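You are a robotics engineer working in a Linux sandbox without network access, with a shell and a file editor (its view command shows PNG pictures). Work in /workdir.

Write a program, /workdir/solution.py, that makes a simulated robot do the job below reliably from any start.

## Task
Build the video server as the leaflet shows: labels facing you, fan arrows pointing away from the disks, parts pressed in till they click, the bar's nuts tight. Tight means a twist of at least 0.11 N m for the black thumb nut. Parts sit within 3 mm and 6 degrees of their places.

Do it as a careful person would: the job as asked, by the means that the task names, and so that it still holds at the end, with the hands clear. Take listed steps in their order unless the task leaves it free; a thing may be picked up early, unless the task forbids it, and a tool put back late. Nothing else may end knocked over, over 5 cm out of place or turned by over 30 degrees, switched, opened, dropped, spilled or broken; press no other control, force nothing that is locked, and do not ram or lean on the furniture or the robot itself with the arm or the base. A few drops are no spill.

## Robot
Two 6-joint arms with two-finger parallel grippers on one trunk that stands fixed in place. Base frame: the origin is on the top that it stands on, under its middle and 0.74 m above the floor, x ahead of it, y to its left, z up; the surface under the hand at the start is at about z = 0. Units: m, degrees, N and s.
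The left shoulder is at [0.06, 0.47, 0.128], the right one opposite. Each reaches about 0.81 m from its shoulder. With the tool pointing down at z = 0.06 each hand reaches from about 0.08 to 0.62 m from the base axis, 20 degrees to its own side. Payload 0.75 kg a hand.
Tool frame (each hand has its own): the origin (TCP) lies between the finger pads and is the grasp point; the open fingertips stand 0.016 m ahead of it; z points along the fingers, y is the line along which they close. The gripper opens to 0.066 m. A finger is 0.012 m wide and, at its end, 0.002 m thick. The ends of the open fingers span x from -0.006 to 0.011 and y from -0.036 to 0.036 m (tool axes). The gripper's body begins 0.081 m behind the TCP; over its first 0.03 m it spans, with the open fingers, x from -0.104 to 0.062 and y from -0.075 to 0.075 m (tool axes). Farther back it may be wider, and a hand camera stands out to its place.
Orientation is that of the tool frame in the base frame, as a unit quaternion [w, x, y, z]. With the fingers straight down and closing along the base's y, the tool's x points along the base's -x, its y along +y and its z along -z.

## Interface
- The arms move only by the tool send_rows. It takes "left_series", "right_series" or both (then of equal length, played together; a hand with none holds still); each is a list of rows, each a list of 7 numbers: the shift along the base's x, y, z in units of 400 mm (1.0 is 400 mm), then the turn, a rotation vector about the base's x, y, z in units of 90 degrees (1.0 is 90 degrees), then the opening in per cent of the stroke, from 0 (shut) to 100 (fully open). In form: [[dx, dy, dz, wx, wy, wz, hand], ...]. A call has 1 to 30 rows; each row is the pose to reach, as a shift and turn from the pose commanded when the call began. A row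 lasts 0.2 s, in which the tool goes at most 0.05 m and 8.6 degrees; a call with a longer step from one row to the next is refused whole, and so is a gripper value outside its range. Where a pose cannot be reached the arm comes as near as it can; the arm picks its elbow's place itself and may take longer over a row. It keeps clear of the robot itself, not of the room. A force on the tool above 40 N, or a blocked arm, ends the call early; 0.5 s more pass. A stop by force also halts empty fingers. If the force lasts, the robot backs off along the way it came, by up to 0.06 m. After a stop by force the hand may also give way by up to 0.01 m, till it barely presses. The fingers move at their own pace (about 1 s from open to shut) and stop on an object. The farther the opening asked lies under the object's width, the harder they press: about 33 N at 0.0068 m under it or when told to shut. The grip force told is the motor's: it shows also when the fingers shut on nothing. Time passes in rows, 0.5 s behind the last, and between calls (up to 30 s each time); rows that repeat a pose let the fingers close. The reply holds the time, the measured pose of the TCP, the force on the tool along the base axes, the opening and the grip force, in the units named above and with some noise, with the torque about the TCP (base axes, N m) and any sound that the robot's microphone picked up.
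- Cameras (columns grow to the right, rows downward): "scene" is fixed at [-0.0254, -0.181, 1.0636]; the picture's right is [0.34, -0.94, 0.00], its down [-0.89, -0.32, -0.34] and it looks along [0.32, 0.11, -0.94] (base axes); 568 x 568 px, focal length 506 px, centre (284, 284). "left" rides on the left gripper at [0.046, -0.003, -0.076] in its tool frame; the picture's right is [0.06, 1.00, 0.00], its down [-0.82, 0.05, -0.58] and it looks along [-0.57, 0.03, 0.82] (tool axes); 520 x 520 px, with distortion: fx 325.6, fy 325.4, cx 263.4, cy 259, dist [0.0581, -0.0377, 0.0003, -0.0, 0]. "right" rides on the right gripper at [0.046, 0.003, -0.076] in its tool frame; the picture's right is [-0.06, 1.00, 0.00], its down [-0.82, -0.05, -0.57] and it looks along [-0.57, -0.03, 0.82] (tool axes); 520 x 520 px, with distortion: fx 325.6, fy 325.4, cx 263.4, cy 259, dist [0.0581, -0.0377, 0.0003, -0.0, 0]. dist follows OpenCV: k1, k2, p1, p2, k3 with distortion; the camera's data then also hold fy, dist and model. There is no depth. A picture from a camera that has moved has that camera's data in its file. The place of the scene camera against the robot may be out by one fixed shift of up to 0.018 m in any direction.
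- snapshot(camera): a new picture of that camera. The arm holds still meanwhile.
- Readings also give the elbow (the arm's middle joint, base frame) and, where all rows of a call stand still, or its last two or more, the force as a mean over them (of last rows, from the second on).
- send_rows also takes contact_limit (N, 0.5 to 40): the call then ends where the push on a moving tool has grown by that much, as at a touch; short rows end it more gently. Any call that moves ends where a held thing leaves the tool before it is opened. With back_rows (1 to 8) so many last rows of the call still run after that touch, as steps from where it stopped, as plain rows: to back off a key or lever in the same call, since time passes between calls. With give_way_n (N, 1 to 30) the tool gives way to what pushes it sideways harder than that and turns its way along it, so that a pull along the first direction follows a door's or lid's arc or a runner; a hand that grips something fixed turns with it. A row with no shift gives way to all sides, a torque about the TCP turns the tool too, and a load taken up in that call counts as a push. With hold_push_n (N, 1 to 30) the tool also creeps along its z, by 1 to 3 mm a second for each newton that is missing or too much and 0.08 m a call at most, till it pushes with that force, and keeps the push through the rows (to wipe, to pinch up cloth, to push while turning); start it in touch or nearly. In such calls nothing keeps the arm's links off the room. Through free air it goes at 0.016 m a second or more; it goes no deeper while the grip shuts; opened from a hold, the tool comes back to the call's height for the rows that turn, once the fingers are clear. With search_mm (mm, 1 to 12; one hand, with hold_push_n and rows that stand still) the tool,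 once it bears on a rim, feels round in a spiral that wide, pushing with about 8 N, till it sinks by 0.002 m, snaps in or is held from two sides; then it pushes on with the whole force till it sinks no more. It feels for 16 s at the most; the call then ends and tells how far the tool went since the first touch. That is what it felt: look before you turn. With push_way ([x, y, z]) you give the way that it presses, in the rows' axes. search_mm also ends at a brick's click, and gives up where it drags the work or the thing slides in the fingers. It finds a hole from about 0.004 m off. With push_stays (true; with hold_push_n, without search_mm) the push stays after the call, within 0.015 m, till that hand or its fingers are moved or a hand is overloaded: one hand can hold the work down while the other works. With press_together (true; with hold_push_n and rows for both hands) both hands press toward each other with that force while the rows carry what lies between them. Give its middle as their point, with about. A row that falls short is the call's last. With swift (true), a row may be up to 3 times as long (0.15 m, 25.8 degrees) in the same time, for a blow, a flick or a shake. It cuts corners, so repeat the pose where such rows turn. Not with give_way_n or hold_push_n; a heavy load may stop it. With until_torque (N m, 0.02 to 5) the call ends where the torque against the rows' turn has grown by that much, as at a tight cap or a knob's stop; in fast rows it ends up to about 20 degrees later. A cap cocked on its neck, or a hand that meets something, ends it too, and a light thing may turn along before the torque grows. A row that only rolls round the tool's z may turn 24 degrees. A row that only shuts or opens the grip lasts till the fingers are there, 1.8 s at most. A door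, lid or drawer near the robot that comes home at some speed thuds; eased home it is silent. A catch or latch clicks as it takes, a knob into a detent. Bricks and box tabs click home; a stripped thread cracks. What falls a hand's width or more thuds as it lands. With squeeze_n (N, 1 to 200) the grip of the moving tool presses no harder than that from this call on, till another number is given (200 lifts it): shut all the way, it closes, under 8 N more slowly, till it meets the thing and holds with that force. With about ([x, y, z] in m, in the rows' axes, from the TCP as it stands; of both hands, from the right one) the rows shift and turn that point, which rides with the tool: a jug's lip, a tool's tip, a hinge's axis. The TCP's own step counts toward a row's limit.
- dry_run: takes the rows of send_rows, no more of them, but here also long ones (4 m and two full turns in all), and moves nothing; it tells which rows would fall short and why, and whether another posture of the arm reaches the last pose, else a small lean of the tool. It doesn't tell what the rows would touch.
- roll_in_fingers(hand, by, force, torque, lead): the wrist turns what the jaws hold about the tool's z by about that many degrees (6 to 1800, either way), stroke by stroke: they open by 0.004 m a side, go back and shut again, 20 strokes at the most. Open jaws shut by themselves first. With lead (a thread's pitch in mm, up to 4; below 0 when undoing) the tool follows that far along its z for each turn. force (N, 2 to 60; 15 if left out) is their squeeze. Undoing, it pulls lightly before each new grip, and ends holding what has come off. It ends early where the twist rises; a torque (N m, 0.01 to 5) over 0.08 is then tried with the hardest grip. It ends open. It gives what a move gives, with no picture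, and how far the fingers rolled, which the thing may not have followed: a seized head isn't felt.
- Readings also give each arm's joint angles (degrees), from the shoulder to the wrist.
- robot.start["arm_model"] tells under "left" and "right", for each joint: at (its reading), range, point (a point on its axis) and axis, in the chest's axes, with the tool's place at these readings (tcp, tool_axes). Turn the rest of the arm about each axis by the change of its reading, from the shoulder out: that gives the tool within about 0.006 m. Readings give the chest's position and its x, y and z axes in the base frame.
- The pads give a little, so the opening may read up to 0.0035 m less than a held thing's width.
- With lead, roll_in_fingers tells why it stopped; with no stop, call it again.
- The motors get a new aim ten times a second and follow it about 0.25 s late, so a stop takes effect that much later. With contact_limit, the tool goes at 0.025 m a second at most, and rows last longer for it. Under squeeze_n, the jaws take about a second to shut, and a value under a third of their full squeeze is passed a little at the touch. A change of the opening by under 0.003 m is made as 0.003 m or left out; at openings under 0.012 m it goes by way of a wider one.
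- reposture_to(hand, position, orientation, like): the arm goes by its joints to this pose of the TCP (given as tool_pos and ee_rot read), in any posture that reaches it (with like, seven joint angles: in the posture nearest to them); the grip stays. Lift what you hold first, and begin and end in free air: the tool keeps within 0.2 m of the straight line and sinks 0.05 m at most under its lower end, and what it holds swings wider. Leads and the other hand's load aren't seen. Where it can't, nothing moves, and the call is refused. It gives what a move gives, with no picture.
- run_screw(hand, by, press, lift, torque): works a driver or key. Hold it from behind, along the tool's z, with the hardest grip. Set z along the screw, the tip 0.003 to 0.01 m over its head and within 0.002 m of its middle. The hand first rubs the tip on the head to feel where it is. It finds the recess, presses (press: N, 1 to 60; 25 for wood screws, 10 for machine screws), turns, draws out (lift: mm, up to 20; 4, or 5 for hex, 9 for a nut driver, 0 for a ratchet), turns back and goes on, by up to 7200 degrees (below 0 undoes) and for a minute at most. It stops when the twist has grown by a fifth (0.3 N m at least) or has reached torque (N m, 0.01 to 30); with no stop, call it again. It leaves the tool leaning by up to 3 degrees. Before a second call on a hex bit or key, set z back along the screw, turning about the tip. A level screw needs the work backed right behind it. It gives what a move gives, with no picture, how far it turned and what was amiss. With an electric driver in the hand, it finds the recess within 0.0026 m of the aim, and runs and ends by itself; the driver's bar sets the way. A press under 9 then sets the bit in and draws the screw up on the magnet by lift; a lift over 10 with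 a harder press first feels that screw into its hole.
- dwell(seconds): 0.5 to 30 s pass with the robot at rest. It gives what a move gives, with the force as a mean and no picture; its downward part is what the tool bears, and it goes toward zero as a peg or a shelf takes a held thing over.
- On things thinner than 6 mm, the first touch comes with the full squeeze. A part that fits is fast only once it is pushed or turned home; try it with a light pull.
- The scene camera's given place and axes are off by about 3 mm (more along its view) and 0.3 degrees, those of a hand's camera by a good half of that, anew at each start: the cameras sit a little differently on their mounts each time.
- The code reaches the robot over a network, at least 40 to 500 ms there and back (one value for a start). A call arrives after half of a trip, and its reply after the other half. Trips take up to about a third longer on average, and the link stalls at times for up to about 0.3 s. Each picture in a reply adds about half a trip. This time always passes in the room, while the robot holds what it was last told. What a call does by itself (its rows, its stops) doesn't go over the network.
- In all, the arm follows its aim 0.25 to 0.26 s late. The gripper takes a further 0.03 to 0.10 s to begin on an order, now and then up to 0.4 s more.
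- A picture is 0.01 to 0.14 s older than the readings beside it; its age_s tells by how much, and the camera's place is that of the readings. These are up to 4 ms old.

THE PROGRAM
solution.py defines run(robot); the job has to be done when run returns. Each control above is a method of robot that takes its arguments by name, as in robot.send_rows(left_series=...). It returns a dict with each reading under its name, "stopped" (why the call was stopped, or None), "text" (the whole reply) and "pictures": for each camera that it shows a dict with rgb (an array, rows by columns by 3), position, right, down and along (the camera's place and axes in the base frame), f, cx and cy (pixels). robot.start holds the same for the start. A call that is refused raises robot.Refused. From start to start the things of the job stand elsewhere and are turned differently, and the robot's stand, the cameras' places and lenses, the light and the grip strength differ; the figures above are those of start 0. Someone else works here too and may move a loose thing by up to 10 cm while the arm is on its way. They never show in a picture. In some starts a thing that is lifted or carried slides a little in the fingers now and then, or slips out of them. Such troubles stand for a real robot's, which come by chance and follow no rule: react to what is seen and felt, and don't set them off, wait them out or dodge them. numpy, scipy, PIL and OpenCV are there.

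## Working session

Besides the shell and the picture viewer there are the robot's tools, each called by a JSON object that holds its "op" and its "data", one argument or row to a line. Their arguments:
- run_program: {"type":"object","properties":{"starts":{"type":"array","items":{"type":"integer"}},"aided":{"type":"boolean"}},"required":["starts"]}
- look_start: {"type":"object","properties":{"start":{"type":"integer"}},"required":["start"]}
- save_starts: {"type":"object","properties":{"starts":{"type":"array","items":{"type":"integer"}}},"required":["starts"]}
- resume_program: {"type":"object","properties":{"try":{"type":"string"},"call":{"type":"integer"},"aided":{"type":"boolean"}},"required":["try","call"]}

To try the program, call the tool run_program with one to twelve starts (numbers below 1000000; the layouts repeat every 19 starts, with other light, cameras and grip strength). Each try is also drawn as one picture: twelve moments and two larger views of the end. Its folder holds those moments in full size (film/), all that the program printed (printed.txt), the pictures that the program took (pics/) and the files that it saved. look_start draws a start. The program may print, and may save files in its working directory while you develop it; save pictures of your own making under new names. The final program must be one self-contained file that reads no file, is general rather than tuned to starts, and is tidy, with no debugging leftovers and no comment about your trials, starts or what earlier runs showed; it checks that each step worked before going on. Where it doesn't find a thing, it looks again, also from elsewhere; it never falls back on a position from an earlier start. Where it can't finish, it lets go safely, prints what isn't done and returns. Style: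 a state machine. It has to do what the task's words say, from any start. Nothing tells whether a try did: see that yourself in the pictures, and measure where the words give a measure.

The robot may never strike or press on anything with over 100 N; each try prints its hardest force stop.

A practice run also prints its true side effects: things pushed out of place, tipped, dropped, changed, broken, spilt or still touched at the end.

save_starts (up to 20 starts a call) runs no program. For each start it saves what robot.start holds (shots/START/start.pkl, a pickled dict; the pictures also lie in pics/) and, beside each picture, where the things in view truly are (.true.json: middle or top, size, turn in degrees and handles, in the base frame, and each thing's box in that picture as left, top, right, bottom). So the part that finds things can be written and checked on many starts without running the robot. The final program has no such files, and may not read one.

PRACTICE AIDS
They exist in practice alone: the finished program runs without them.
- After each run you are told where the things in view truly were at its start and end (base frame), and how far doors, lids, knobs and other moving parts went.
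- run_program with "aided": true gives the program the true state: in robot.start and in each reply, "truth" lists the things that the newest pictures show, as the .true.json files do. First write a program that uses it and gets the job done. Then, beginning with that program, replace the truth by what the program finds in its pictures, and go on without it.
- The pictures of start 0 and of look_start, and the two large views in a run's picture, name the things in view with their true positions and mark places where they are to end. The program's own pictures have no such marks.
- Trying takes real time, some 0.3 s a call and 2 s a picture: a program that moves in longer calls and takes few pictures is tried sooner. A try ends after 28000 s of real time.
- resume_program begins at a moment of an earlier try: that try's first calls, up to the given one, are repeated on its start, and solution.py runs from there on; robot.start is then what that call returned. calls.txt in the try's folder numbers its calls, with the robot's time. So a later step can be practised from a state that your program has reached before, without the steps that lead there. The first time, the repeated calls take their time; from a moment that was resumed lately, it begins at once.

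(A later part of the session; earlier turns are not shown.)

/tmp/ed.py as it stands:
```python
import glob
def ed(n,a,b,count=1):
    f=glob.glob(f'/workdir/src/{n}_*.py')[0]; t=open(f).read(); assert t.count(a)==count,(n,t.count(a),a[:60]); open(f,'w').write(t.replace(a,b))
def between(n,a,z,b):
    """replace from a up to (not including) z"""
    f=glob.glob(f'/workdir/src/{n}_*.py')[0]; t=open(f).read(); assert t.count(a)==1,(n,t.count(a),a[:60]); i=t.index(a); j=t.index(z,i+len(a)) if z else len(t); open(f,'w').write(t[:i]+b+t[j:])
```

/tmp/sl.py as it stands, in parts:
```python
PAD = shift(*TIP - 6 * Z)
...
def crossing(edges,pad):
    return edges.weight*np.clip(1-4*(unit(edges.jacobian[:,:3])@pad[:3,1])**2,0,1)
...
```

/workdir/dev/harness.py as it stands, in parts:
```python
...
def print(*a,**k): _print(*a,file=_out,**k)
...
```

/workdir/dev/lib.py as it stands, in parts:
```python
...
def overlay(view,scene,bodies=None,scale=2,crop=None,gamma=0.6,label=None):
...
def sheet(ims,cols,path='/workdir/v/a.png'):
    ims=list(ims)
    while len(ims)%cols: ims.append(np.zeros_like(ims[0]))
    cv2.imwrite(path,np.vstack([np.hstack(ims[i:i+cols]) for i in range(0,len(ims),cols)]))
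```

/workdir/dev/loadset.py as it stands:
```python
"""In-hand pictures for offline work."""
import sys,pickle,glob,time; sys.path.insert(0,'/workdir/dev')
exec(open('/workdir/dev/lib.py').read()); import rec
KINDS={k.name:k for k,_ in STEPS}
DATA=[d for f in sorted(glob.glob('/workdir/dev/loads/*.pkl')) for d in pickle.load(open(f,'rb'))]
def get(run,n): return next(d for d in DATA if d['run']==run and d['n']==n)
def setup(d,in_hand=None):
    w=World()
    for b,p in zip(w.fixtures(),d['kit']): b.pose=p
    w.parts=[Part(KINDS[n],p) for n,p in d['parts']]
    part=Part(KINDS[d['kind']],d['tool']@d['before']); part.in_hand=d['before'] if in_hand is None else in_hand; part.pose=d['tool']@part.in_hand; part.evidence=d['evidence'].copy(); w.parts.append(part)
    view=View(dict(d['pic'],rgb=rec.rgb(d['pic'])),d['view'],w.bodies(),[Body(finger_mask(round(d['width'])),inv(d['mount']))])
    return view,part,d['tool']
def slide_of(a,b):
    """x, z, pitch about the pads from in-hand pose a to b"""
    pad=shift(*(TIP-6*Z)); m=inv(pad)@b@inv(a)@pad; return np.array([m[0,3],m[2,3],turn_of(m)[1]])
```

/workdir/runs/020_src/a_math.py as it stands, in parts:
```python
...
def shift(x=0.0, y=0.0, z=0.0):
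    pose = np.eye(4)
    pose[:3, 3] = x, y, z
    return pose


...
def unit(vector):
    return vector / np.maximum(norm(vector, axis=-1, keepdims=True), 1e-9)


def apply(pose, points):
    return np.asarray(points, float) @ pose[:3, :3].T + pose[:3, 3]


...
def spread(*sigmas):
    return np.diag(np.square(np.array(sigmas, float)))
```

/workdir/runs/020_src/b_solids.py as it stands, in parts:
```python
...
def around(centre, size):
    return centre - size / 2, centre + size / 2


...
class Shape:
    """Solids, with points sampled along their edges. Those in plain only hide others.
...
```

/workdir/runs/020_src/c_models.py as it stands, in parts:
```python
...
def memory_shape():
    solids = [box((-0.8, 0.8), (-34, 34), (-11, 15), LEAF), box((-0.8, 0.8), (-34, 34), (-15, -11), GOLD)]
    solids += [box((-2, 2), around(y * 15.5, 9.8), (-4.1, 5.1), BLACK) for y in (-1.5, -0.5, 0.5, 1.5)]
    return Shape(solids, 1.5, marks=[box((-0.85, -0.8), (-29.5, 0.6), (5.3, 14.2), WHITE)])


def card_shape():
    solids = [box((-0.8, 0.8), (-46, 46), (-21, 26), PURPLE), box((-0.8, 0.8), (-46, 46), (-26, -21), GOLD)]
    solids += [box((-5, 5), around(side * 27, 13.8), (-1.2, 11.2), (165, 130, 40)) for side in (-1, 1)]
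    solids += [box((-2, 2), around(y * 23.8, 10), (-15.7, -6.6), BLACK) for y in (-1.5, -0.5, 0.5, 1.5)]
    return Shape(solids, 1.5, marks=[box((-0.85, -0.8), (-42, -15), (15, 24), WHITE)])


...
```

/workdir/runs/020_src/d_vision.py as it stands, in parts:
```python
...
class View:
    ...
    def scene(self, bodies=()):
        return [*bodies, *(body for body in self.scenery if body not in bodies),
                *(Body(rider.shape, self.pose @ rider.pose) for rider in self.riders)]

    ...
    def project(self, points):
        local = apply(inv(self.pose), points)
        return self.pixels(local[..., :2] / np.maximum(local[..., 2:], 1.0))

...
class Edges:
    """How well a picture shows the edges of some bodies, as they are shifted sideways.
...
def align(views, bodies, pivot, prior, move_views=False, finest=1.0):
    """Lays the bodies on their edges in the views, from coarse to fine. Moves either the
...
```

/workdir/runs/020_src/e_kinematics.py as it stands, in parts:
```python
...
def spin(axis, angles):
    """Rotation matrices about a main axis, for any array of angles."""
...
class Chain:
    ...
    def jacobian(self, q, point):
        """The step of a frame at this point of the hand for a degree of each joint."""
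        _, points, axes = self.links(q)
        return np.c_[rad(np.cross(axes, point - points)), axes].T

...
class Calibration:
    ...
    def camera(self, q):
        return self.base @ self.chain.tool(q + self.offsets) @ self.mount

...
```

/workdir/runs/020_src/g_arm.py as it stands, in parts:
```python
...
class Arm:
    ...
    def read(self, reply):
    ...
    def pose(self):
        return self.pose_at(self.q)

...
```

{"op": "resume_program", "data": {
  "try": "020_start70",
  "call": 195,
  "aided": true
}}

```text
start 70: the program ran to its end; ended at 266 s after 1 calls; force stops 0; side effects: nvr memory0 is still touched; picture: runs/022_start70/film.png
truly, at the start (base frame, m): disk clamp bar middle [0.295, 0.235, 0.02], turned -90.0 degrees; heat sink middle [0.397, -0.235, 0.022], turned 96.0 degrees; red disk drive middle [0.28, 0.335, 0.046], turned -90.0 degrees; yellow disk drive middle [0.37, 0.335, 0.046], turned -90.0 degrees; green disk drive middle [0.235, 0.335, 0.046], turned -90.0 degrees; blue disk drive middle [0.325, 0.335, 0.046], turned -90.0 degrees; black thumb nut middle [0.414, 0.144, 0.014], turned 76.0 degrees; case fan middle [0.23, -0.175, 0.038], turned -90.0 degrees; push pin middle [0.417, -0.062, 0.015], turned 71.0 degrees; black thumb nut middle [0.412, 0.326, 0.014], turned -41.0 degrees; case fan middle [0.384, -0.326, 0.021], turned -119.0 degrees; push pin middle [0.268, -0.344, 0.015], turned -135.0 degrees; camera power card middle [0.317, -0.28, 0.034], turned -90.0 degrees; power module middle [0.583, -0.28, 0.013], turned -118.0 degrees; video server chassis middle [0.285, 0.033, 0.058], turned -90.0 degrees; video server kit board middle [0.305, 0.03, 0.017], turned -90.0 degrees
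truly, at the end (base frame, m): disk clamp bar middle [0.295, 0.235, 0.02], turned -90.0 degrees; heat sink middle [0.22, -0.06, 0.034], turned 90.0 degrees; red disk drive middle [0.28, 0.335, 0.046], turned -90.0 degrees; yellow disk drive middle [0.37, 0.335, 0.046], turned -90.0 degrees; green disk drive middle [0.235, 0.335, 0.046], turned -90.0 degrees; blue disk drive middle [0.325, 0.335, 0.046], turned -90.0 degrees; black thumb nut middle [0.414, 0.144, 0.014], turned 76.0 degrees; case fan middle [0.23, -0.175, 0.038], turned -90.0 degrees; push pin middle [0.221, -0.096, 0.03], turned -174.0 degrees; black thumb nut middle [0.411, 0.326, 0.014], turned -41.0 degrees; case fan middle [0.384, -0.326, 0.021], turned -128.0 degrees; push pin middle [0.221, -0.024, 0.03], turned 146.0 degrees; memory module middle [0.298, -0.057, 0.058], turned -90.0 degrees; memory module middle [0.269, -0.06, 0.033], turned -90.0 degrees; camera power card middle [0.317, -0.28, 0.034], turned -90.0 degrees; power module middle [0.583, -0.28, 0.013], turned -118.0 degrees
{'name': 'memory module', 'centre': [0.298, -0.057, 0.058], 'yaw': -90.0, 'tilt': 0, 'foot_top_z': [0.043, 0.073]}
{'name': 'memory module', 'centre': [0.269, -0.06, 0.033], 'yaw': -90.0, 'tilt': 0, 'foot_top_z': [0.018, 0.048]}
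{'name': 'camera power card', 'centre': [0.317, -0.28, 0.034], 'yaw': -90.0, 'tilt': 0, 'foot_top_z': [0.008, 0.06]}
```

```bash
cd /workdir; python - <<'E'
exec(open('/tmp/ed.py').read())
ed('c','''    solids += [box((-2, 2), around(y * 15.5, 9.8), (-4.1, 5.1), BLACK) for y in (-1.5, -0.5, 0.5, 1.5)]
    return Shape(solids, 1.5, marks=[box((-0.85, -0.8), (-29.5, 0.6), (5.3, 14.2), WHITE)])''','''    chips = [box((-2, 2), around(y * 15.5, 9.8), (-4.1, 5.1), BLACK) for y in (-1.5, -0.5, 0.5, 1.5)]
    return Shape(solids, 1.5, chips, [box((-0.85, -0.8), (-29.5, 0.6), (5.3, 14.2), WHITE)])''')
ed('c','''    solids += [box((-2, 2), around(y * 23.8, 10), (-15.7, -6.6), BLACK) for y in (-1.5, -0.5, 0.5, 1.5)]
    return Shape(solids, 1.5, marks=[box((-0.85, -0.8), (-42, -15), (15, 24), WHITE)])''','''    chips = [box((-2, 2), around(y * 23.8, 10), (-15.7, -6.6), BLACK) for y in (-1.5, -0.5, 0.5, 1.5)]
    return Shape(solids, 1.5, chips, [box((-0.85, -0.8), (-42, -15), (15, 24), WHITE)])''')
E
cat > /tmp/t2.py <<'E'
exec(open('/workdir/dev/loadset.py').read()); exec(open('/tmp/sl.py').read())
ims=[]
for d in DATA:
    if 'memory' not in d['kind'] or (d['run'] in('020s70',) and 200<d['n']<340) or d['run']=='012s4' and d['n']>230: continue
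    view,part,tool=setup(d); pad=tool@PAD; axes=np.kron(np.eye(2),tool[:3,:3])
    fit=align([view],[part],pad[:3,3],axes@spread(0.8,0.4,0.8,1,1.5,1)@axes.T)
    e=Edges(view,view.scene([part]),[part],pad[:3,3],reach=1); w=crossing(e,pad); ids=np.flatnonzero(w>0.1); loc=apply(inv(part.pose),e.points[ids])
    print(d['run'],d['n'],' '.join('(%.0f,%.0f):%.2f/%.1f'%(l[1],l[2],e.likeness[i].max(),w[i]) for l,i in sorted(zip(loc.tolist(),ids),key=lambda t:t[0][1:])))
    im=overlay(view,view.scene([part]),[part],scale=3); c=int(1560-3*view.project(part.pose[:3,3])[0])
    im=np.vstack([im[500:760,c-50:c+50],im[1200:1480,c-50:c+50]]).copy(); cv2.putText(im,d['run'][1:]+':%d'%d['n'],(0,12),0,.4,(255,0,255)); ims.append(im)
sheet(ims,11)
E
python /tmp/t2.py
```

```text
012s3 214 (-34,-15):0.47/1.0 (-34,-11):0.43/1.0 (-34,-11):0.43/1.0 (-34,15):0.07/1.0 (34,15):0.84/1.0
012s3 234 (-34,-15):0.35/1.0 (-34,-11):0.41/1.0 (-34,-11):0.41/1.0 (-34,15):0.24/1.0 (34,15):0.84/1.0
012s4 207 (-34,-11):0.63/1.0 (-34,-11):0.63/1.0 (-34,-15):0.18/1.0 (-34,15):0.04/1.0 (34,15):0.83/1.0
012s4 228 (-34,-15):0.06/1.0 (-34,-11):0.08/1.0 (-34,-11):0.08/1.0 (-34,15):0.19/1.0 (34,15):0.82/1.0
012s4 230 (-34,-15):-0.08/1.0 (-34,-11):-0.12/1.0 (-34,-11):-0.12/1.0 (-34,15):0.80/1.0 (34,15):0.74/1.0
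013s25 130 (-34,-11):0.39/1.0 (-34,-11):0.39/1.0 (-34,15):-0.10/1.0 (-34,-15):0.43/1.0 (34,15):0.83/1.0
013s25 154 (-34,15):-0.03/1.0 (-34,-15):0.93/1.0 (-34,-11):0.92/1.0 (-34,-11):0.92/1.0 (34,15):0.83/1.0
013s28 151 (-34,15):-0.11/1.0 (-34,-15):0.06/1.0 (-34,-11):0.07/1.0 (-34,-11):0.07/1.0 (34,15):0.80/1.0
013s28 170 (-34,-15):0.86/1.0 (-34,-11):0.85/1.0 (-34,-11):0.85/1.0 (-34,15):0.18/1.0 (34,15):0.79/1.0
018s31 163 (-34,-15):0.50/1.0 (-34,-11):0.45/1.0 (-34,-11):0.45/1.0 (-34,15):0.70/1.0 (34,15):0.78/1.0
018s31 191 (-34,-15):0.76/1.0 (-34,-11):0.66/1.0 (-34,-11):0.66/1.0 (-34,15):-0.16/1.0 (34,15):0.82/1.0
018s33 205 (-34,-15):0.85/1.0 (-34,-11):0.93/1.0 (-34,-11):0.93/1.0 (-34,15):0.60/1.0 (34,15):0.81/1.0
018s33 232 (-34,-15):0.91/1.0 (-34,-11):0.87/1.0 (-34,-11):0.87/1.0 (-34,15):0.19/1.0 (34,15):0.21/1.0
018s33 274 (-34,15):0.20/1.0 (-34,-11):0.25/1.0 (-34,-11):0.25/1.0 (-34,-15):0.32/1.0 (34,15):0.22/1.0
018s33 276 (-34,-11):0.39/1.0 (-34,-11):0.39/1.0 (-34,15):0.21/1.0 (-34,-15):0.41/1.0 (34,15):-0.11/1.0
020s68 201 (-34,-11):0.51/1.0 (-34,-11):0.51/1.0 (-34,-15):0.51/1.0 (-34,15):-0.22/1.0 (34,15):0.81/1.0
020s68 227 (-34,15):0.79/1.0 (-34,-15):0.85/1.0 (-34,-11):0.76/1.0 (-34,-11):0.76/1.0 (34,15):0.84/1.0
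020s70 169 (-34,-15):0.51/1.0 (-34,-11):0.50/1.0 (-34,-11):0.50/1.0 (-34,15):0.11/1.0 (34,15):0.81/1.0
020s70 195 (-34,-11):0.37/1.0 (-34,-11):0.37/1.0 (-34,15):0.12/1.0 (-34,-15):0.56/1.0 (34,15):-0.03/1.0
020s70 344 (-34,15):0.72/1.0 (34,-15):0.90/1.0 (34,-11):0.92/1.0 (34,-11):0.92/1.0 (34,15):0.00/1.0
020s73 190 (-34,-15):0.34/1.0 (-34,-11):0.39/1.0 (-34,-11):0.39/1.0 (-34,15):0.13/1.0 (34,15):0.85/1.0
020s73 226 (-34,15):0.70/1.0 (-34,-15):0.42/1.0 (-34,-11):0.41/1.0 (-34,-11):0.41/1.0 (34,15):0.85/1.0
020s74 192 (-34,-11):0.24/1.0 (-34,-11):0.24/1.0 (-34,-15):0.29/1.0 (-34,15):0.07/1.0 (34,15):0.83/1.0
020s74 221 (-34,-15):0.32/1.0 (-34,-11):0.41/1.0 (-34,-11):0.41/1.0 (-34,15):0.05/1.0 (34,15):0.80/1.0
```

View /workdir/v/a.png

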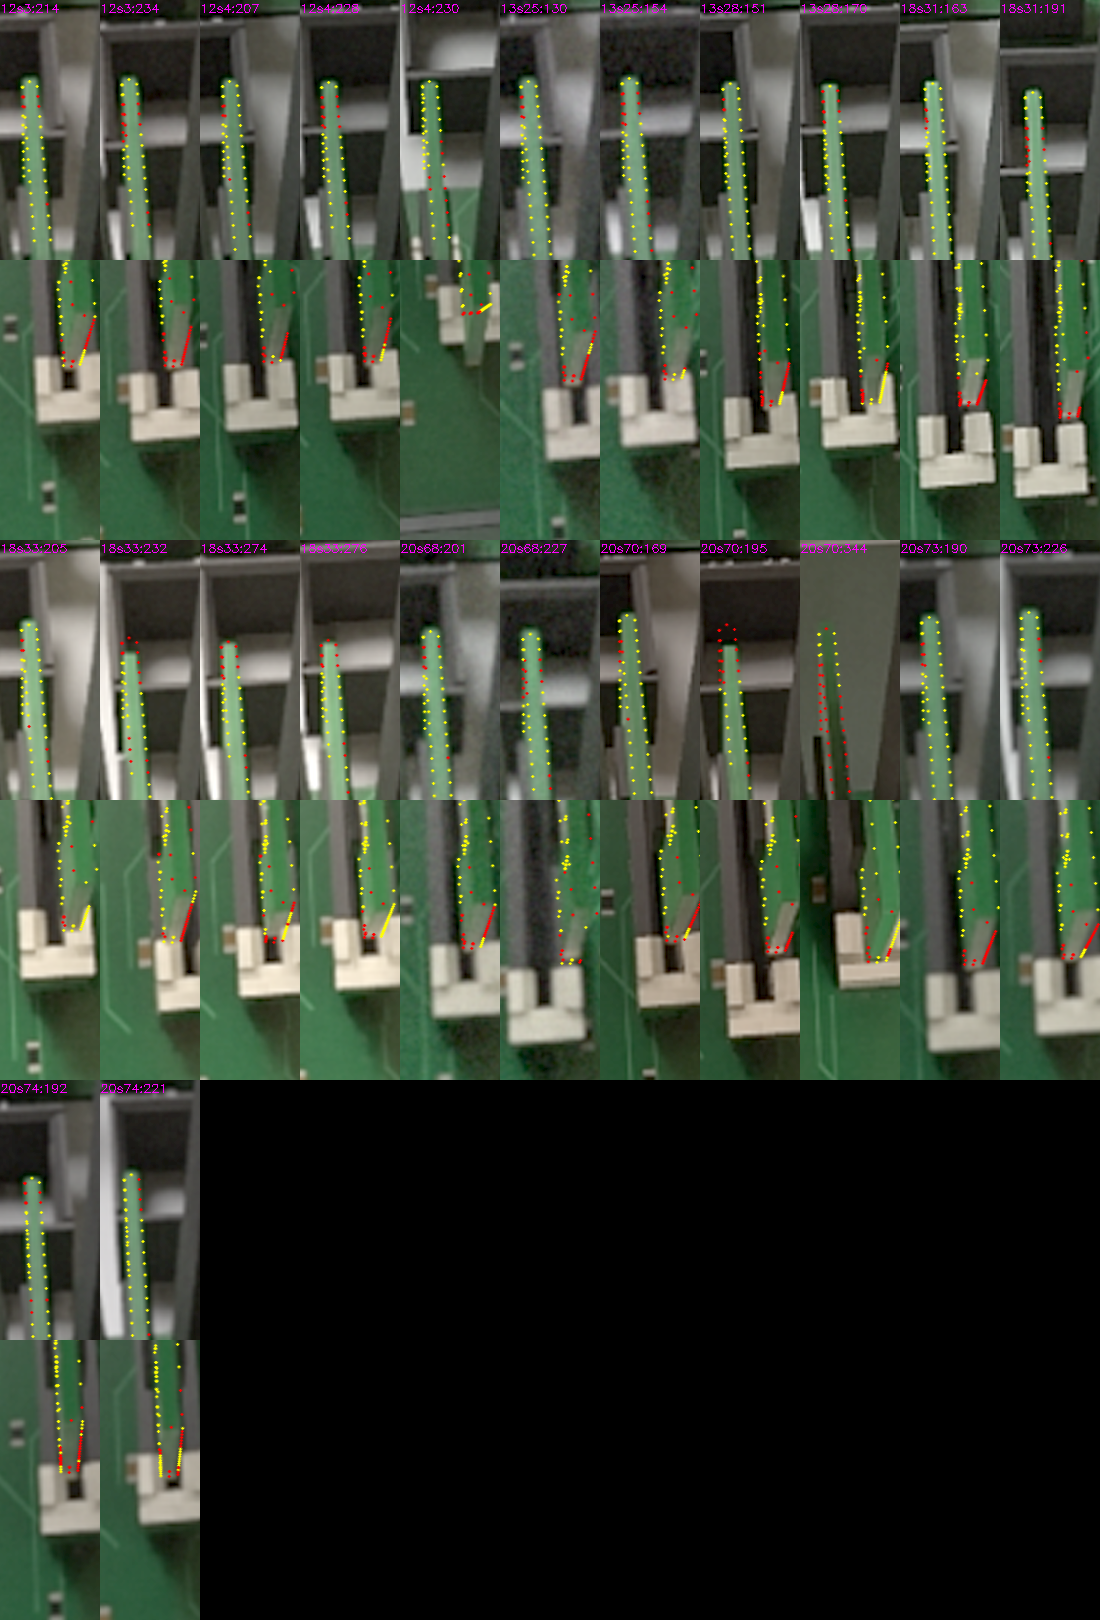

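```bash
cd /workdir; python - <<'E'
exec(open('/tmp/ed.py').read())
ed('c','''    solids = [box((-0.8, 0.8), (-34, 34), (-11, 15), LEAF), box((-0.8, 0.8), (-34, 34), (-15, -11), GOLD)]
''','''    solids = [box((-0.8, 0.8), (-34, 34), (-11, 15), LEAF),
              *(box((-0.8, 0.8), around(y, 0.02), (-15, 15), (130, 140, 120)) for y in (-34, 34))]
    contacts = box((-0.8, 0.8), (-33.9, 33.9), (-15, -11), GOLD)
''')
ed('c','''Shape(solids, 1.5, chips, [box((-0.85, -0.8), (-29.5''','''Shape(solids, 1.5, [contacts, *chips], [box((-0.85, -0.8), (-29.5''')
E
python /tmp/t2.py
```

```text
012s3 214 (-34,-15):0.86/1.0 (-34,15):0.84/1.0 (-34,15):0.84/1.0 (-34,15):0.84/1.0 (34,15):0.83/1.0 (34,15):0.83/1.0 (34,15):0.83/1.0
012s3 234 (-34,15):0.88/1.0 (-34,-15):0.38/1.0 (-34,15):0.88/1.0 (-34,15):0.88/1.0 (34,15):0.84/1.0 (34,15):0.84/1.0 (34,15):0.84/1.0
012s4 207 (-34,15):0.83/1.0 (-34,-15):-0.19/1.0 (-34,15):0.83/1.0 (-34,15):0.83/1.0 (34,15):0.83/1.0 (34,15):0.83/1.0 (34,15):0.84/1.0
012s4 228 (-34,-15):-0.70/1.0 (-34,15):0.89/1.0 (-34,15):0.89/1.0 (-34,15):0.89/1.0 (34,15):0.84/1.0 (34,15):0.84/1.0 (34,15):0.84/1.0
012s4 230 (-34,-15):-0.07/1.0 (-34,15):0.76/1.0 (-34,15):0.76/1.0 (-34,15):0.75/1.0 (34,15):0.73/1.0 (34,15):0.72/1.0 (34,15):0.72/1.0
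013s25 130 (-34,-15):0.83/1.0 (-34,15):0.76/1.0 (-34,15):0.76/1.0 (-34,15):0.76/1.0 (34,15):0.83/1.0 (34,15):0.83/1.0 (34,15):0.83/1.0
013s25 154 (-34,15):0.84/1.0 (-34,-15):0.95/1.0 (-34,15):0.84/1.0 (-34,15):0.84/1.0 (34,15):0.83/1.0 (34,15):0.83/1.0 (34,15):0.83/1.0
013s28 151 (-34,-15):-0.68/1.0 (-34,15):0.78/1.0 (-34,15):0.78/1.0 (-34,15):0.77/1.0 (34,15):0.80/1.0 (34,15):0.80/1.0 (34,15):0.80/1.0
013s28 170 (-34,-15):0.95/1.0 (-34,15):0.84/1.0 (-34,15):0.84/1.0 (-34,15):0.84/1.0 (34,15):0.79/1.0 (34,15):0.79/1.0 (34,15):0.80/1.0
018s31 163 (-34,-15):0.84/1.0 (-34,15):0.71/1.0 (-34,15):0.71/1.0 (-34,15):0.71/1.0 (34,15):0.77/1.0 (34,15):0.77/1.0 (34,15):0.77/1.0
018s31 191 (-34,-15):0.88/1.0 (-34,15):0.73/1.0 (-34,15):0.73/1.0 (-34,15):0.73/1.0 (34,15):0.81/1.0 (34,15):0.82/1.0 (34,15):0.82/1.0
018s33 205 (-34,-15):0.97/1.0 (-34,15):0.85/1.0 (-34,15):0.84/1.0 (-34,15):0.84/1.0 (34,15):0.83/1.0 (34,15):0.83/1.0 (34,15):0.83/1.0
018s33 232 (-34,-15):0.93/1.0 (-34,15):0.91/1.0 (-34,15):0.90/1.0 (-34,15):0.90/1.0 (34,15):0.06/1.0 (34,15):0.06/1.0 (34,15):0.06/1.0
018s33 274 (-34,-15):0.02/1.0 (-34,15):0.85/1.0 (-34,15):0.85/1.0 (-34,15):0.84/1.0 (34,15):0.29/1.0 (34,15):0.29/1.0 (34,15):0.28/1.0
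018s33 276 (-34,15):0.73/1.0 (-34,-15):0.94/1.0 (-34,15):0.73/1.0 (-34,15):0.73/1.0 (34,15):-0.10/1.0 (34,15):-0.09/1.0 (34,15):-0.09/1.0
020s68 201 (-34,-15):0.87/1.0 (-34,15):0.76/1.0 (-34,15):0.76/1.0 (-34,15):0.76/1.0 (34,15):0.82/1.0 (34,15):0.81/1.0 (34,15):0.81/1.0
020s68 227 (-34,-15):0.94/1.0 (-34,15):0.71/1.0 (-34,15):0.71/1.0 (-34,15):0.71/1.0 (34,15):0.83/1.0 (34,15):0.83/1.0 (34,15):0.84/1.0
020s70 169 (-34,-15):0.88/1.0 (-34,15):0.88/1.0 (-34,15):0.88/1.0 (-34,15):0.88/1.0 (34,15):0.82/1.0 (34,15):0.82/1.0 (34,15):0.82/1.0
020s70 195 (-34,-15):0.86/1.0 (-34,15):0.84/1.0 (-34,15):0.84/1.0 (-34,15):0.83/1.0 (34,15):-0.03/1.0 (34,15):-0.03/1.0 (34,15):-0.03/1.0
020s70 344 (-34,15):0.85/1.0 (-34,15):0.85/1.0 (-34,15):0.85/1.0 (34,15):0.71/1.0 (34,15):0.71/1.0 (34,-15):0.92/1.0 (34,15):0.72/1.0
020s73 190 (-34,-15):0.47/1.0 (-34,15):0.89/1.0 (-34,15):0.89/1.0 (-34,15):0.89/1.0 (34,15):0.85/1.0 (34,15):0.85/1.0 (34,15):0.85/1.0
020s73 226 (-34,-15):0.94/1.0 (-34,15):0.84/1.0 (-34,15):0.85/1.0 (-34,15):0.85/1.0 (34,15):0.85/1.0 (34,15):0.85/1.0 (34,15):0.85/1.0
020s74 192 (-34,-15):0.47/1.0 (-34,15):0.86/1.0 (-34,15):0.86/1.0 (-34,15):0.86/1.0 (34,15):0.83/1.0 (34,15):0.83/1.0 (34,15):0.83/1.0
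020s74 221 (-34,15):0.82/1.0 (-34,-15):0.57/1.0 (-34,15):0.82/1.0 (-34,15):0.81/1.0 (34,15):0.81/1.0 (34,15):0.81/1.0 (34,15):0.81/1.0
```

```bash
cd /workdir; cat > /tmp/sl.py <<'E'
PAD = shift(*TIP - 6 * Z)
def sliding(steps):
    poses=np.tile(np.eye(4),(len(steps),1,1)); poses[:,:3,:3]=spin(1,steps[:,2]); poses[:,0,3],poses[:,2,3]=steps[:,0],steps[:,1]; return poses
def crossing(edges,pad):
    return edges.weight*np.clip(1-4*(unit(edges.jacobian[:,:3])@pad[:3,1])**2,0,1)
def search_slides(view,edges,pad,swivel,count):
    weight=crossing(edges,pad); ids=np.flatnonzero(weight>0.1)[:100]
    points=np.c_[apply(inv(pad),edges.points[ids]),np.ones(len(ids))].T.astype(np.float32); camera=(inv(view.pose)@pad)[:3]
    across=unit((edges.jacobian[ids,:3]@view.pose[:3,:3])[:,:2]).T.astype(np.float32)*np.float32(view.focal[0]/edges.pitch)
    def offsets(steps):
        local=(camera@sliding(steps)).astype(np.float32)@points
        return (local[:,0]*across[0]+local[:,1]*across[1])/local[:,2]
    zero=offsets(np.zeros((1,3)))-len(edges.shifts)//2-0.5
    rng=np.random.default_rng(1); sig=np.array([5,5,swivel]); down=-pad[2,[0,2,1]]*[4,4,0]; steps=rng.normal(size=(12000,3))*sig+down
    like=(np.maximum(edges.likeness[ids],0)**2).astype(np.float32); like[:,[0,-1]]=0
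    for slack,scale in ((5,0.15),(2,0.06),(1,0.025),(0,0)):
        table=cv2.dilate(like,np.ones((1,2*slack+1)))
        index=np.clip((offsets(steps)-zero).astype(int),0,len(edges.shifts)-1)
        merit=table[np.arange(len(ids)),index]@weight[ids]*(1-0.03*(((steps-down)/sig)**2).sum(1))
        order=np.argsort(-merit); steps=steps[order]
        best=[]
        while len(best)<20 and len(steps):
            best.append(steps[0]); steps=steps[norm((steps-steps[0])/[5,5,12],axis=1)>0.3]
        best=np.array(best); steps=np.vstack([best,np.repeat(best,100,0)+scale*sig*rng.normal(size=(100*len(best),3))])
    return pad@sliding(best[:count])@inv(pad)
def cross_score(view,part,pad):
    edges=Edges(view,view.scene([part]),[part],pad[:3,3],reach=0.5)
    if not edges.count: return 0
    w=crossing(edges,pad)+0.05*edges.weight; found=np.clip(edges.likeness.max(1)*2.5-0.75,0,1)
    return w@found/(w.sum()+1)
def find_load(view,part,tool):
    pad=tool@PAD; axes=np.kron(np.eye(2),tool[:3,:3]); res=[]
    def refine(pose,h,kind):
        part.pose=pose; fit=align([view],[part],pad[:3,3],axes@spread(0.8,0.4,0.8,1,1.5,1)@axes.T)
        c=cross_score(view,part,pad); res.append((c-h,c,fit.share,part.pose,kind))
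    refine(part.pose,0,0); start=part.pose
    edges=Edges(view,view.scene([part]),[part],pad[:3,3],reach=60)
    if edges.count and (crossing(edges,pad)>0.1).any():
        for k,(sw,h) in enumerate(((0.5,0.1),(12,0.22))):
            for m in search_slides(view,edges,pad,sw,3): refine(m@start,h,k+1)
    return res
E
cat > /tmp/t1.py <<'E'
exec(open('/workdir/dev/loadset.py').read()); exec(open('/tmp/sl.py').read())
cnt=collections.defaultdict(list)
for d in DATA:
    if len(sys.argv)>1 and not any(k in d['kind'] for k in sys.argv[1].split(',')): continue
    view,part,tool=setup(d); t=time.time(); res=find_load(view,part,tool)
    f=lambda r:'%.2f/%.2f %s'%(r[1],r[2],np.array2string(slide_of(d['before'],inv(tool)@r[3]).round(1),separator=' ',max_line_width=99).replace('  ',' '))
    b=max(res,key=lambda r:r[0]); 
    if b[4]==0 and b[1]>0.55: cnt[d['kind'][-6:]].append(b[1]); continue
    print(d['run'],d['n'],d['kind'][-6:],'*%d'%b[4],'|',' | '.join(f(max([r for r in res if r[4]==k],key=lambda r:r[0])) for k in range(3) if len(res)>1 or k==0),'old',slide_of(d['before'],d['after']).round(0))
for k,v in cnt.items(): print(k,len(v),np.percentile(v,[0,20,50]).round(2))
E
python /tmp/t1.py
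```

```text
012s3 103 sh pin *1 | 0.37/0.45 [0.1 0.1 0.2] | 0.63/0.28 [13.4 0.1 0.8] | 0.66/0.32 [12.3 0.4 6.7] old [0. 0. 0.]
012s3 135 sh pin *0 | 0.49/0.43 [-0.9 -0.2 -1.7] | 0.52/0.46 [-1.2 0.3 -3.5] | 0.54/0.51 [ -1.7  2.2 -15.4] old [-1. -0. -2.]
012s3 281 module *0 | 0.13/0.28 [ 0. -0.5 0.4] | 0.16/0.32 [-3.8 -4.9 -1.4] | 0.18/0.26 [-1.8 -4.2 -3.6] old [ 0. -0.  1.]
012s3 364 se fan *1 | 0.67/0.68 [-0.8 0.4 1.4] | 0.81/0.69 [-2.2 4.6 -0.7] | 0.82/0.69 [-2.6 5.6 -1.2] old [-1.  0.  1.]
012s3 465 e disk *2 | 0.23/0.06 [-0.6 -0.6 -0.1] | 0.35/0.16 [ 4. -6.1 -1.1] | 0.65/0.24 [-5.6 -1.1 22.4] old [-7.  1. 23.]
012s3 508 e disk *2 | 0.43/0.34 [-1.4 -1.1 0.3] | 0.44/0.43 [-0.1 -2.8 1.8] | 0.76/0.29 [-5.1 -3.1 21.7] old [-6. -1. 21.]
012s4 88 sh pin *1 | 0.59/0.61 [-1.3 0.3 -0.9] | 0.84/0.89 [-3.1 4.5 -1.7] | 0.84/1.00 [-3.2 4.4 -4. ] old [-3.  5. -5.]
012s4 90 sh pin *0 | 0.51/0.52 [ 0.1 0. -0.1] | 0.51/0.53 [ 0.  0.2 -0.1] | 0.68/0.37 [10.3 -4.1 13.4] old [ 0.  0. -0.]
012s4 240 module *1 | 0.50/0.85 [ 0.1 -0.  0.7] | 0.65/0.80 [ 5.4 -2.8 1.4] | 0.59/0.80 [ 2.6 -4.1 9.2] old [0. 0. 1.]
012s4 252 module *0 | 0.49/0.82 [-0.4 -0.1 1.2] | 0.48/0.80 [-1.  1.2 1.7] | 0.59/0.80 [ 1.4 -5.5 9.5] old [-0. -0.  1.]
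012s4 254 module *1 | 0.39/0.84 [-0.2 0.  0.3] | 0.54/0.82 [-4.8 4.6 0.3] | 0.32/0.56 [ -2.8 -4.9 -18.1] old [-0.  0.  0.]
013s25 61 sh pin *1 | 0.32/0.33 [-2.6 -1.3 -0.5] | 0.61/0.57 [-10.9 11.  -0.1] | 0.58/0.53 [-11.1 10.3 13.8] old [-3. -1. -0.]
013s25 78 sh pin *1 | 0.56/0.61 [-1.5 0.1 -1.9] | 0.75/0.79 [-3.8 5.2 -2.7] | 0.83/0.79 [-2.4 2.2 -7.9] old [-2.  0. -2.]
013s25 184 r card *2 | 0.40/0.72 [ 1.8 0.2 -0.8] | 0.77/0.82 [ 2.5 1.9 -3.7] | 0.91/0.87 [ 3.2 -0.4 -9.5] old [-0. -1. -3.]
013s25 186 r card *1 | 0.35/0.64 [ 0.5 0.2 -1.4] | 0.72/0.74 [ 2.8 3.2 -1.6] | 0.80/0.76 [ 3.6 -0.6 -5.2] old [ 0.  0. -1.]
013s25 193 r card *1 | 0.37/0.71 [ 1.2 0.1 -1.2] | 0.85/0.76 [ 3.1 -1. -2.7] | 0.86/0.78 [ 3.1 -0.6 -3.5] old [ 1.  0. -1.]
013s25 272 module *2 | 0.58/0.59 [0.8 1.9 2.7] | 0.69/0.53 [ 0.4 14.8 5.3] | 0.99/1.00 [2.9 5.2 7.9] old [3. 5. 8.]
013s25 346 se fan *1 | 0.54/0.62 [-1.4 0.5 0.3] | 0.79/0.53 [-3.3 4.9 -0.9] | 0.81/0.56 [-3.6 5.6 -1.3] old [-1.  0.  0.]
013s25 384 se fan *1 | 0.47/0.58 [-1.9 1.4 0.9] | 0.66/0.59 [-3.  3.7 0. ] | 0.72/0.55 [-3.6 5.5 -0.6] old [-2.  1.  1.]
013s25 511 mb nut *0 | 0.52/0.38 [-0.2 -0.9 -0.4] | 0.59/0.47 [ 0.5 -2.3 -1. ] | 0.58/0.47 [ 0.4 -2.1 -1.4] old [-0. -1. -0.]
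013s28 61 sh pin *2 | 0.38/0.52 [-1.1 -0.5 -0.5] | 0.38/0.54 [-1. -0.6 -0.5] | 0.72/0.49 [-8.5 -2.5 30.3] old [-1. -1. -0.]
013s28 111 sh pin *1 | 0.08/0.07 [-0.8 -0.4 -0.1] | 0.26/0.29 [-8.2 11.5 -0.2] | 0.23/0.26 [ -4.3  4.5 -16.6] old [-1. -0. -0.]
013s28 236 module *0 | 0.26/0.49 [ 0.5 -0.2 -0.1] | 0.32/0.51 [ 0.6 -0.1 0.1] | 0.30/0.51 [ 0.5 -0.1 0. ] old [ 0. -0. -0.]
013s28 367 n disk *1 | 0.73/0.85 [ 0.6 -1.2 0.3] | 0.90/0.93 [ 1.8 -2.3 -0.1] | 0.90/0.93 [ 1.8 -2.3 -0.1] old [ 1. -1.  0.]
013s28 521 mb nut *0 | 0.45/0.43 [-0.3 -0.7 1.5] | 0.53/0.49 [-1.2 0.7 3.5] | 0.44/0.25 [ 4.7 4.5 -8.1] old [-0. -1.  2.]
013s28 618 mb nut *0 | 0.49/0.49 [-0.1 0.7 0.1] | 0.49/0.51 [-0.3 1.1 0. ] | 0.55/0.53 [ 0.  5.6 -15.6] old [-0.  1.  0.]
013s28 622 mb nut *0 | 0.45/0.40 [-0.  0.4 0.1] | 0.46/0.44 [-0.9 2. -0.2] | 0.45/0.42 [-0.3 1. -0.5] old [-0.  0.  0.]
018s31 81 sh pin *0 | 0.54/0.56 [-0.1 -0.4 0.1] | 0.54/0.54 [ 1.3 -3.  0.1] | 0.55/0.56 [-0.2 -0.3 0.4] old [-0. -0.  0.]
018s31 288 se fan *0 | 0.53/0.53 [-0.3 0.8 -0.6] | 0.54/0.41 [ 3.4 -4.5 2. ] | 0.55/0.39 [-1.3 3. -2.4] old [-0.  1. -1.]
018s31 351 se fan *1 | 0.46/0.49 [-1.8 1.2 0.5] | 0.57/0.53 [-2.6 3.3 0.3] | 0.67/0.47 [-3.3 5.2 -0.7] old [-2.  1.  0.]
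018s33 348 module *0 | 0.34/0.44 [ 0.4 -0.5 -0. ] | 0.34/0.44 [ 0.5 -0.6 -0. ] | 0.33/0.28 [4.9 1.9 9.1] old [ 0. -1. -0.]
018s33 424 se fan *1 | 0.61/0.65 [-0.7 -0.1 0.3] | 0.72/0.62 [-1.6 0.5 -2.5] | 0.82/0.64 [ 1.7 -2.6 4.5] old [-1. -0.  0.]
020s68 147 sh pin *1 | 0.30/0.32 [-0.2 -0.1 0.2] | 0.48/0.45 [-7.9 12.9 0.2] | 0.38/0.36 [-4.1 4.8 20.9] old [-0. -0.  0.]
020s68 168 sh pin *1 | 0.63/0.57 [-0.2 0.1 1.2] | 0.86/0.94 [-4.3 7.3 1.3] | 0.85/0.94 [-3.6 6.  2.3] old [-0.  0.  1.]
020s68 522 module *1 | 0.83/0.85 [-1.1 2.3 7.1] | 0.95/0.95 [2.6 3.9 7.3] | 0.95/0.95 [2.6 3.9 7.3] old [-1.  2.  7.]
020s68 524 module *1 | 0.84/0.86 [ 0. -0.  0.3] | 0.99/0.98 [3.7 1.5 0.3] | 0.99/0.98 [3.7 1.5 0.3] old [ 0. -0.  0.]
020s68 538 module *1 | 0.85/0.84 [ 0.1 -1.  4.4] | 0.98/0.95 [3.9 0.2 4.5] | 0.98/0.95 [3.9 0.2 4.5] old [ 0. -1.  4.]
020s68 540 module *1 | 0.86/0.88 [ 0.1 -0.1 0.2] | 0.97/0.97 [3.9 1.2 0.2] | 0.97/0.97 [3.9 1.2 0.2] old [ 0. -0.  0.]
020s68 553 module *1 | 0.88/0.88 [ 0.1 -1.1 5.3] | 0.99/0.98 [ 4. -0.3 5.4] | 0.99/0.98 [ 4. -0.3 5.4] old [ 0. -1.  5.]
020s68 555 module *1 | 0.88/0.91 [ 0.1 -0.1 0.2] | 0.99/1.00 [3.9 0.8 0.3] | 0.99/1.00 [3.9 0.8 0.3] old [ 0. -0.  0.]
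020s68 591 module *1 | 0.83/0.81 [-2.1 5.4 1.2] | 0.99/0.98 [1.2 5.8 0.4] | 0.99/0.98 [1.2 5.9 0.4] old [1. 6. 0.]
020s68 653 module *1 | 0.51/0.45 [-0.1 -1.9 -1.8] | 0.99/1.00 [ 1.7 11.9 0.1] | 0.99/1.00 [ 1.7 11.9 0.1] old [ 6. 11.  0.]
020s68 703 se fan *2 | 0.58/0.65 [-1.4 0.6 0.2] | 0.70/0.56 [-2.4 3.2 -0.6] | 0.83/0.60 [-3.4 5.9 -1.6] old [-1.  1.  0.]
020s68 742 se fan *1 | 0.61/0.69 [-2.  0.5 0.4] | 0.78/0.60 [-3.2 3.7 -0.6] | 0.88/0.63 [-3.7 5.2 -1.3] old [-2.  1.  0.]
020s68 1059 mb nut *0 | 0.34/0.48 [1.3 0.9 0.5] | 0.43/0.50 [-0.3 3.7 1.6] | 0.52/0.50 [-2.6 7.2 9.1] old [1. 1. 1.]
020s70 91 sh pin *2 | 0.21/0.27 [ 0.2 0.1 -0.1] | 0.33/0.19 [ 5.4 8. -0.1] | 0.46/0.30 [ 5.2 10.3 13.6] old [ 0.  0. -0.]
020s70 145 sh pin *1 | 0.63/0.52 [-0.9 0.1 -1.2] | 0.77/0.76 [-1.8 2.1 -2.9] | 0.77/0.85 [-2.1 2.9 -4.4] old [-1.  0. -1.]
020s70 195 module *1 | 0.61/0.69 [-0.  0.3 0.2] | 0.85/0.78 [-0.2 3.2 0.8] | 0.78/0.79 [-0.4 4.3 0.8] old [ 0.  1. -1.]
020s70 251 module *1 | 0.44/0.61 [ 0.3 0.4 -0. ] | 0.72/0.65 [ 2.5 -4.4 -1.5] | 0.83/0.77 [ 0.8 0.1 -9.7] old [ 0. -0.  0.]
020s70 253 module *1 | 0.58/0.68 [ 0.1 -1.1 -2.2] | 0.78/0.68 [ 3.2 -4.5 -2.7] | 0.76/0.78 [ -0.5  3.3 -18.3] old [-0.  0. -1.]
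020s70 266 module *2 | 0.58/0.67 [-0.6 -0.5 -1.4] | 0.60/0.69 [-0.8 -0.7 -2.1] | 0.84/0.78 [ 1.1 -0.5 -8. ] old [-0. -1. -2.]
020s70 268 module *1 | 0.32/0.68 [-0.6 -0. -0.8] | 0.63/0.77 [ 1.5 4.1 -2.8] | 0.65/0.80 [ 0.5  3.7 -11.2] old [ 0. -0. -1.]
020s70 286 module *1 | 0.28/0.67 [-0.5 -0.1 -1.1] | 0.63/0.73 [ 1.4 2.6 -3.6] | 0.64/0.78 [ 0.4  6. -10.2] old [ 0. -0. -1.]
020s70 288 module *1 | 0.47/0.60 [0.3 0.7 0.3] | 0.75/0.57 [ 2.1 -0.6 -0.6] | 0.76/0.59 [ 2. -0.3 -1.1] old [-0.  1. -0.]
020s70 299 module *1 | 0.42/0.54 [-0.1 -0.1 -0.5] | 0.72/0.55 [ 2.4 -2.4 -0.8] | 0.72/0.56 [ 2.2 -1.7 -2.1] old [-0.  0. -1.]
020s70 301 module *1 | 0.56/0.55 [ 0.4 -0.2 -0.2] | 0.73/0.55 [ 2.6 -2.2 -0.5] | 0.74/0.55 [ 1.3  1.8 -10.4] old [ 0.  0. -1.]
020s70 315 module *1 | 0.53/0.57 [-0.4 0. -0.5] | 0.67/0.53 [ 2.3 -2.3 -1. ] | 0.68/0.55 [ 1.4 0.6 -8.2] old [ -2.   6. -14.]
020s70 317 module *1 | 0.54/0.58 [-1. -0.4 -0.6] | 0.78/0.64 [ 2.8 -3.8 -1.3] | 0.78/0.63 [ 3.1 -3.4 -3.9] old [-0.  0. -0.]
020s70 367 r card *1 | 0.34/0.63 [1.7 0.9 0.7] | 0.72/0.76 [2.8 5.2 3.2] | 0.79/0.77 [3. 4.4 4.2] old [2. 1. 0.]
020s70 573 r card *2 | 0.42/0.59 [ 1.2 -0.5 1.5] | 0.51/0.54 [ 3.6 -9.2 1.3] | 0.77/0.79 [ 1.7 3. 12.6] old [ 1. -0.  1.]
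020s70 575 r card *2 | 0.44/0.63 [ 0.3 -0.4 1. ] | 0.58/0.58 [ 1.9 -6.2 1.5] | 0.78/0.79 [ 0.6 3.7 11. ] old [ 0. -0.  0.]
020s70 584 r card *2 | 0.42/0.61 [-0.1 -0.1 0.7] | 0.52/0.62 [-0.8 2.6 1.6] | 0.76/0.78 [ 0.6 3.8 12.3] old [ 1.  4. 12.]
020s70 1160 se fan *2 | 0.57/0.64 [-0.7 -0.1 -0.2] | 0.64/0.66 [-0.1 -1. -0.2] | 0.84/0.56 [ 1.9 -3.2 3.4] old [-1. -0. -0.]
020s73 69 sh pin *2 | 0.26/0.45 [-1.8 -1.1 -1.2] | 0.29/0.49 [-1. -2.9 -1. ] | 0.56/0.40 [-6.5 -6.8 28.2] old [-2. -1. -1.]
020s73 164 sh pin *1 | 0.59/0.74 [-0.7 -0.2 -1.6] | 0.70/0.67 [ 2.6 -6.2 -2.7] | 0.70/0.67 [ 2.7 -6.4 -3.2] old [-1. -0. -2.]
020s73 302 module *0 | 0.31/0.57 [ 0.3 -0.5 0.6] | 0.32/0.55 [ 0.3 -0.5 0.6] | 0.32/0.55 [ 0.1 -0.6 0.2] old [ 0. -0.  1.]
020s73 336 se fan *1 | 0.69/0.79 [-0.2 -0.  0.3] | 0.88/0.79 [-0.2 -0.1 0.3] | 0.94/0.74 [ 1.4 -2.  2.6] old [-0. -0.  0.]
020s74 120 sh pin *1 | 0.30/0.34 [-0.1 0.1 -0.1] | 0.88/0.92 [0. 9.6 1.5] | 0.89/0.90 [-0.9 11.7 4.4] old [-0.  0. -0.]
020s74 144 sh pin *1 | 0.39/0.31 [2.2 0.9 0.8] | 0.56/0.36 [-3.8 14.7 1.7] | 0.59/0.37 [-0.9 12. 18.3] old [2. 1. 1.]
020s74 162 sh pin *1 | 0.67/0.64 [-0.2 0.7 1.7] | 0.86/0.90 [-4.2 8.3 1.8] | 0.87/0.90 [-2.4 4.7 3.3] old [-0.  1.  2.]
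020s74 253 r card *1 | 0.55/0.71 [ 1.6 1.2 -2.1] | 0.77/0.75 [ 0.9 11.3 -2. ] | 0.82/0.85 [2. 7.8 2.5] old [ 2.  1. -2.]
020s74 495 r card *2 | 0.41/0.65 [ 0.3 -0. -0.4] | 0.67/0.74 [ 2.9 11.6 0.2] | 0.81/0.87 [ 1.1 6.1 12.6] old [ 0.  0. -1.]
020s74 497 r card *2 | 0.43/0.57 [ 0.5 0.2 -0.9] | 0.56/0.63 [ 0.1 3.5 -1.1] | 0.72/0.75 [ 0.8 5.9 13.3] old [ 1.  0. -1.]
020s74 728 r card *1 | 0.38/0.67 [ 0.4 0.2 -0.3] | 0.66/0.69 [ 2. 10.7 0.4] | 0.76/0.85 [ 0.1 5.8 12.3] old [1. 0. 0.]
020s74 730 r card *0 | 0.53/0.65 [-0.3 0. -1.3] | 0.60/0.70 [-0.8 2.4 -1.3] | 0.75/0.81 [-0.6 6.1 12. ] old [-0.  0. -1.]
020s74 982 r card *2 | 0.39/0.62 [ 0.2 -0.2 0.4] | 0.59/0.61 [-1.  4.4 0.6] | 0.72/0.73 [-0.4 5.3 12.6] old [ 0. -0.  0.]
020s74 984 r card *1 | 0.51/0.55 [-0.3 0.4 -0.5] | 0.67/0.61 [-0.7 4.2 -0.4] | 0.63/0.73 [-0.6 6.1 11.6] old [-0.  1. -1.]
020s74 1169 r card *0 | 0.42/0.49 [-0.6 0. -0.3] | 0.46/0.57 [-1.1 4.2 0.1] | 0.58/0.70 [ 0.1 4.6 20.6] old [-1.  0. -0.]
020s74 1171 r card *0 | 0.50/0.55 [-0.1 0.1 -0. ] | 0.52/0.56 [-0.4 2.8 0.3] | 0.52/0.56 [-0.5 3.2 0.3] old [-0.  0. -0.]
020s74 1376 r card *0 | 0.44/0.56 [0.1 0.1 0.1] | 0.44/0.55 [-0.2 2.6 0.5] | 0.52/0.71 [ 0.6 5. 19.7] old [0. 0. 0.]
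020s74 1378 r card *0 | 0.49/0.54 [-1.9 -0.5 -1.2] | 0.54/0.54 [-3.  8.5 -1.1] | 0.54/0.55 [-3.1 8.  0. ] old [-2. -0. -1.]
020s74 1450 r card *0 | 0.15/0.33 [ 0.2 -0.2 0.6] | 0.24/0.36 [2. 4.1 0.9] | 0.25/0.36 [ 2.5 -1.7 10.9] old [ 0. -0.  1.]
020s74 1452 r card *1 | 0.08/0.20 [-0.2 -0.1 0.1] | 0.19/0.31 [ 5.7 11.1 0.3] | 0.10/0.35 [-13.2 -5.1  0.9] old [-0. -0.  0.]
t sink 13 [0.71 0.74 0.75]
sh pin 30 [0.57 0.71 0.82]
module 55 [0.58 0.77 0.88]
r card 10 [0.7  0.75 0.79]
se fan 19 [0.57 0.61 0.71]
d disk 8 [0.94 0.95 0.96]
w disk 8 [0.96 0.96 0.96]
n disk 7 [0.91 0.93 0.96]
e disk 13 [0.74 0.75 0.95]
mp bar 8 [0.62 0.63 0.66]
mb nut 22 [0.55 0.6  0.78]
```

```bash
cd /workdir; cat > /tmp/t3.py <<'E'
exec(open('/workdir/dev/loadset.py').read()); exec(open('/tmp/sl.py').read())
# t3.py half scale cols items
half,scale,cols=int(sys.argv[1]),float(sys.argv[2]),int(sys.argv[3]); ims=[]
for a in sys.argv[4:]:
    r,ns=a.split(':')
    for n in ns.split(','):
        d=get(r,int(n)); view,part,tool=setup(d); res=find_load(view,part,tool); c=apply(tool,TIP) if half<100 else res[0][3][:3,3]
        for k,x in enumerate((res[0],max(res[1:],key=lambda r:r[0]))):
            part.pose=x[3]; ims.append(overlay(view,view.scene([part]),[part],scale=scale,crop=(c,half),label=(r[1:]+':'+n if not k else '%s'%slide_of(d['before'],inv(tool)@x[3]).round().astype(int))+' %.2f'%x[1]))
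sheet(ims,cols)
E
python /tmp/t3.py 48 2.1 8 012s3:103,135 012s4:88,90 013s25:61,78 013s28:61,111 020s68:147,168 020s70:91,145 020s73:69,164 020s74:120,144,162 018s31:81
```

```text
(no output)
```

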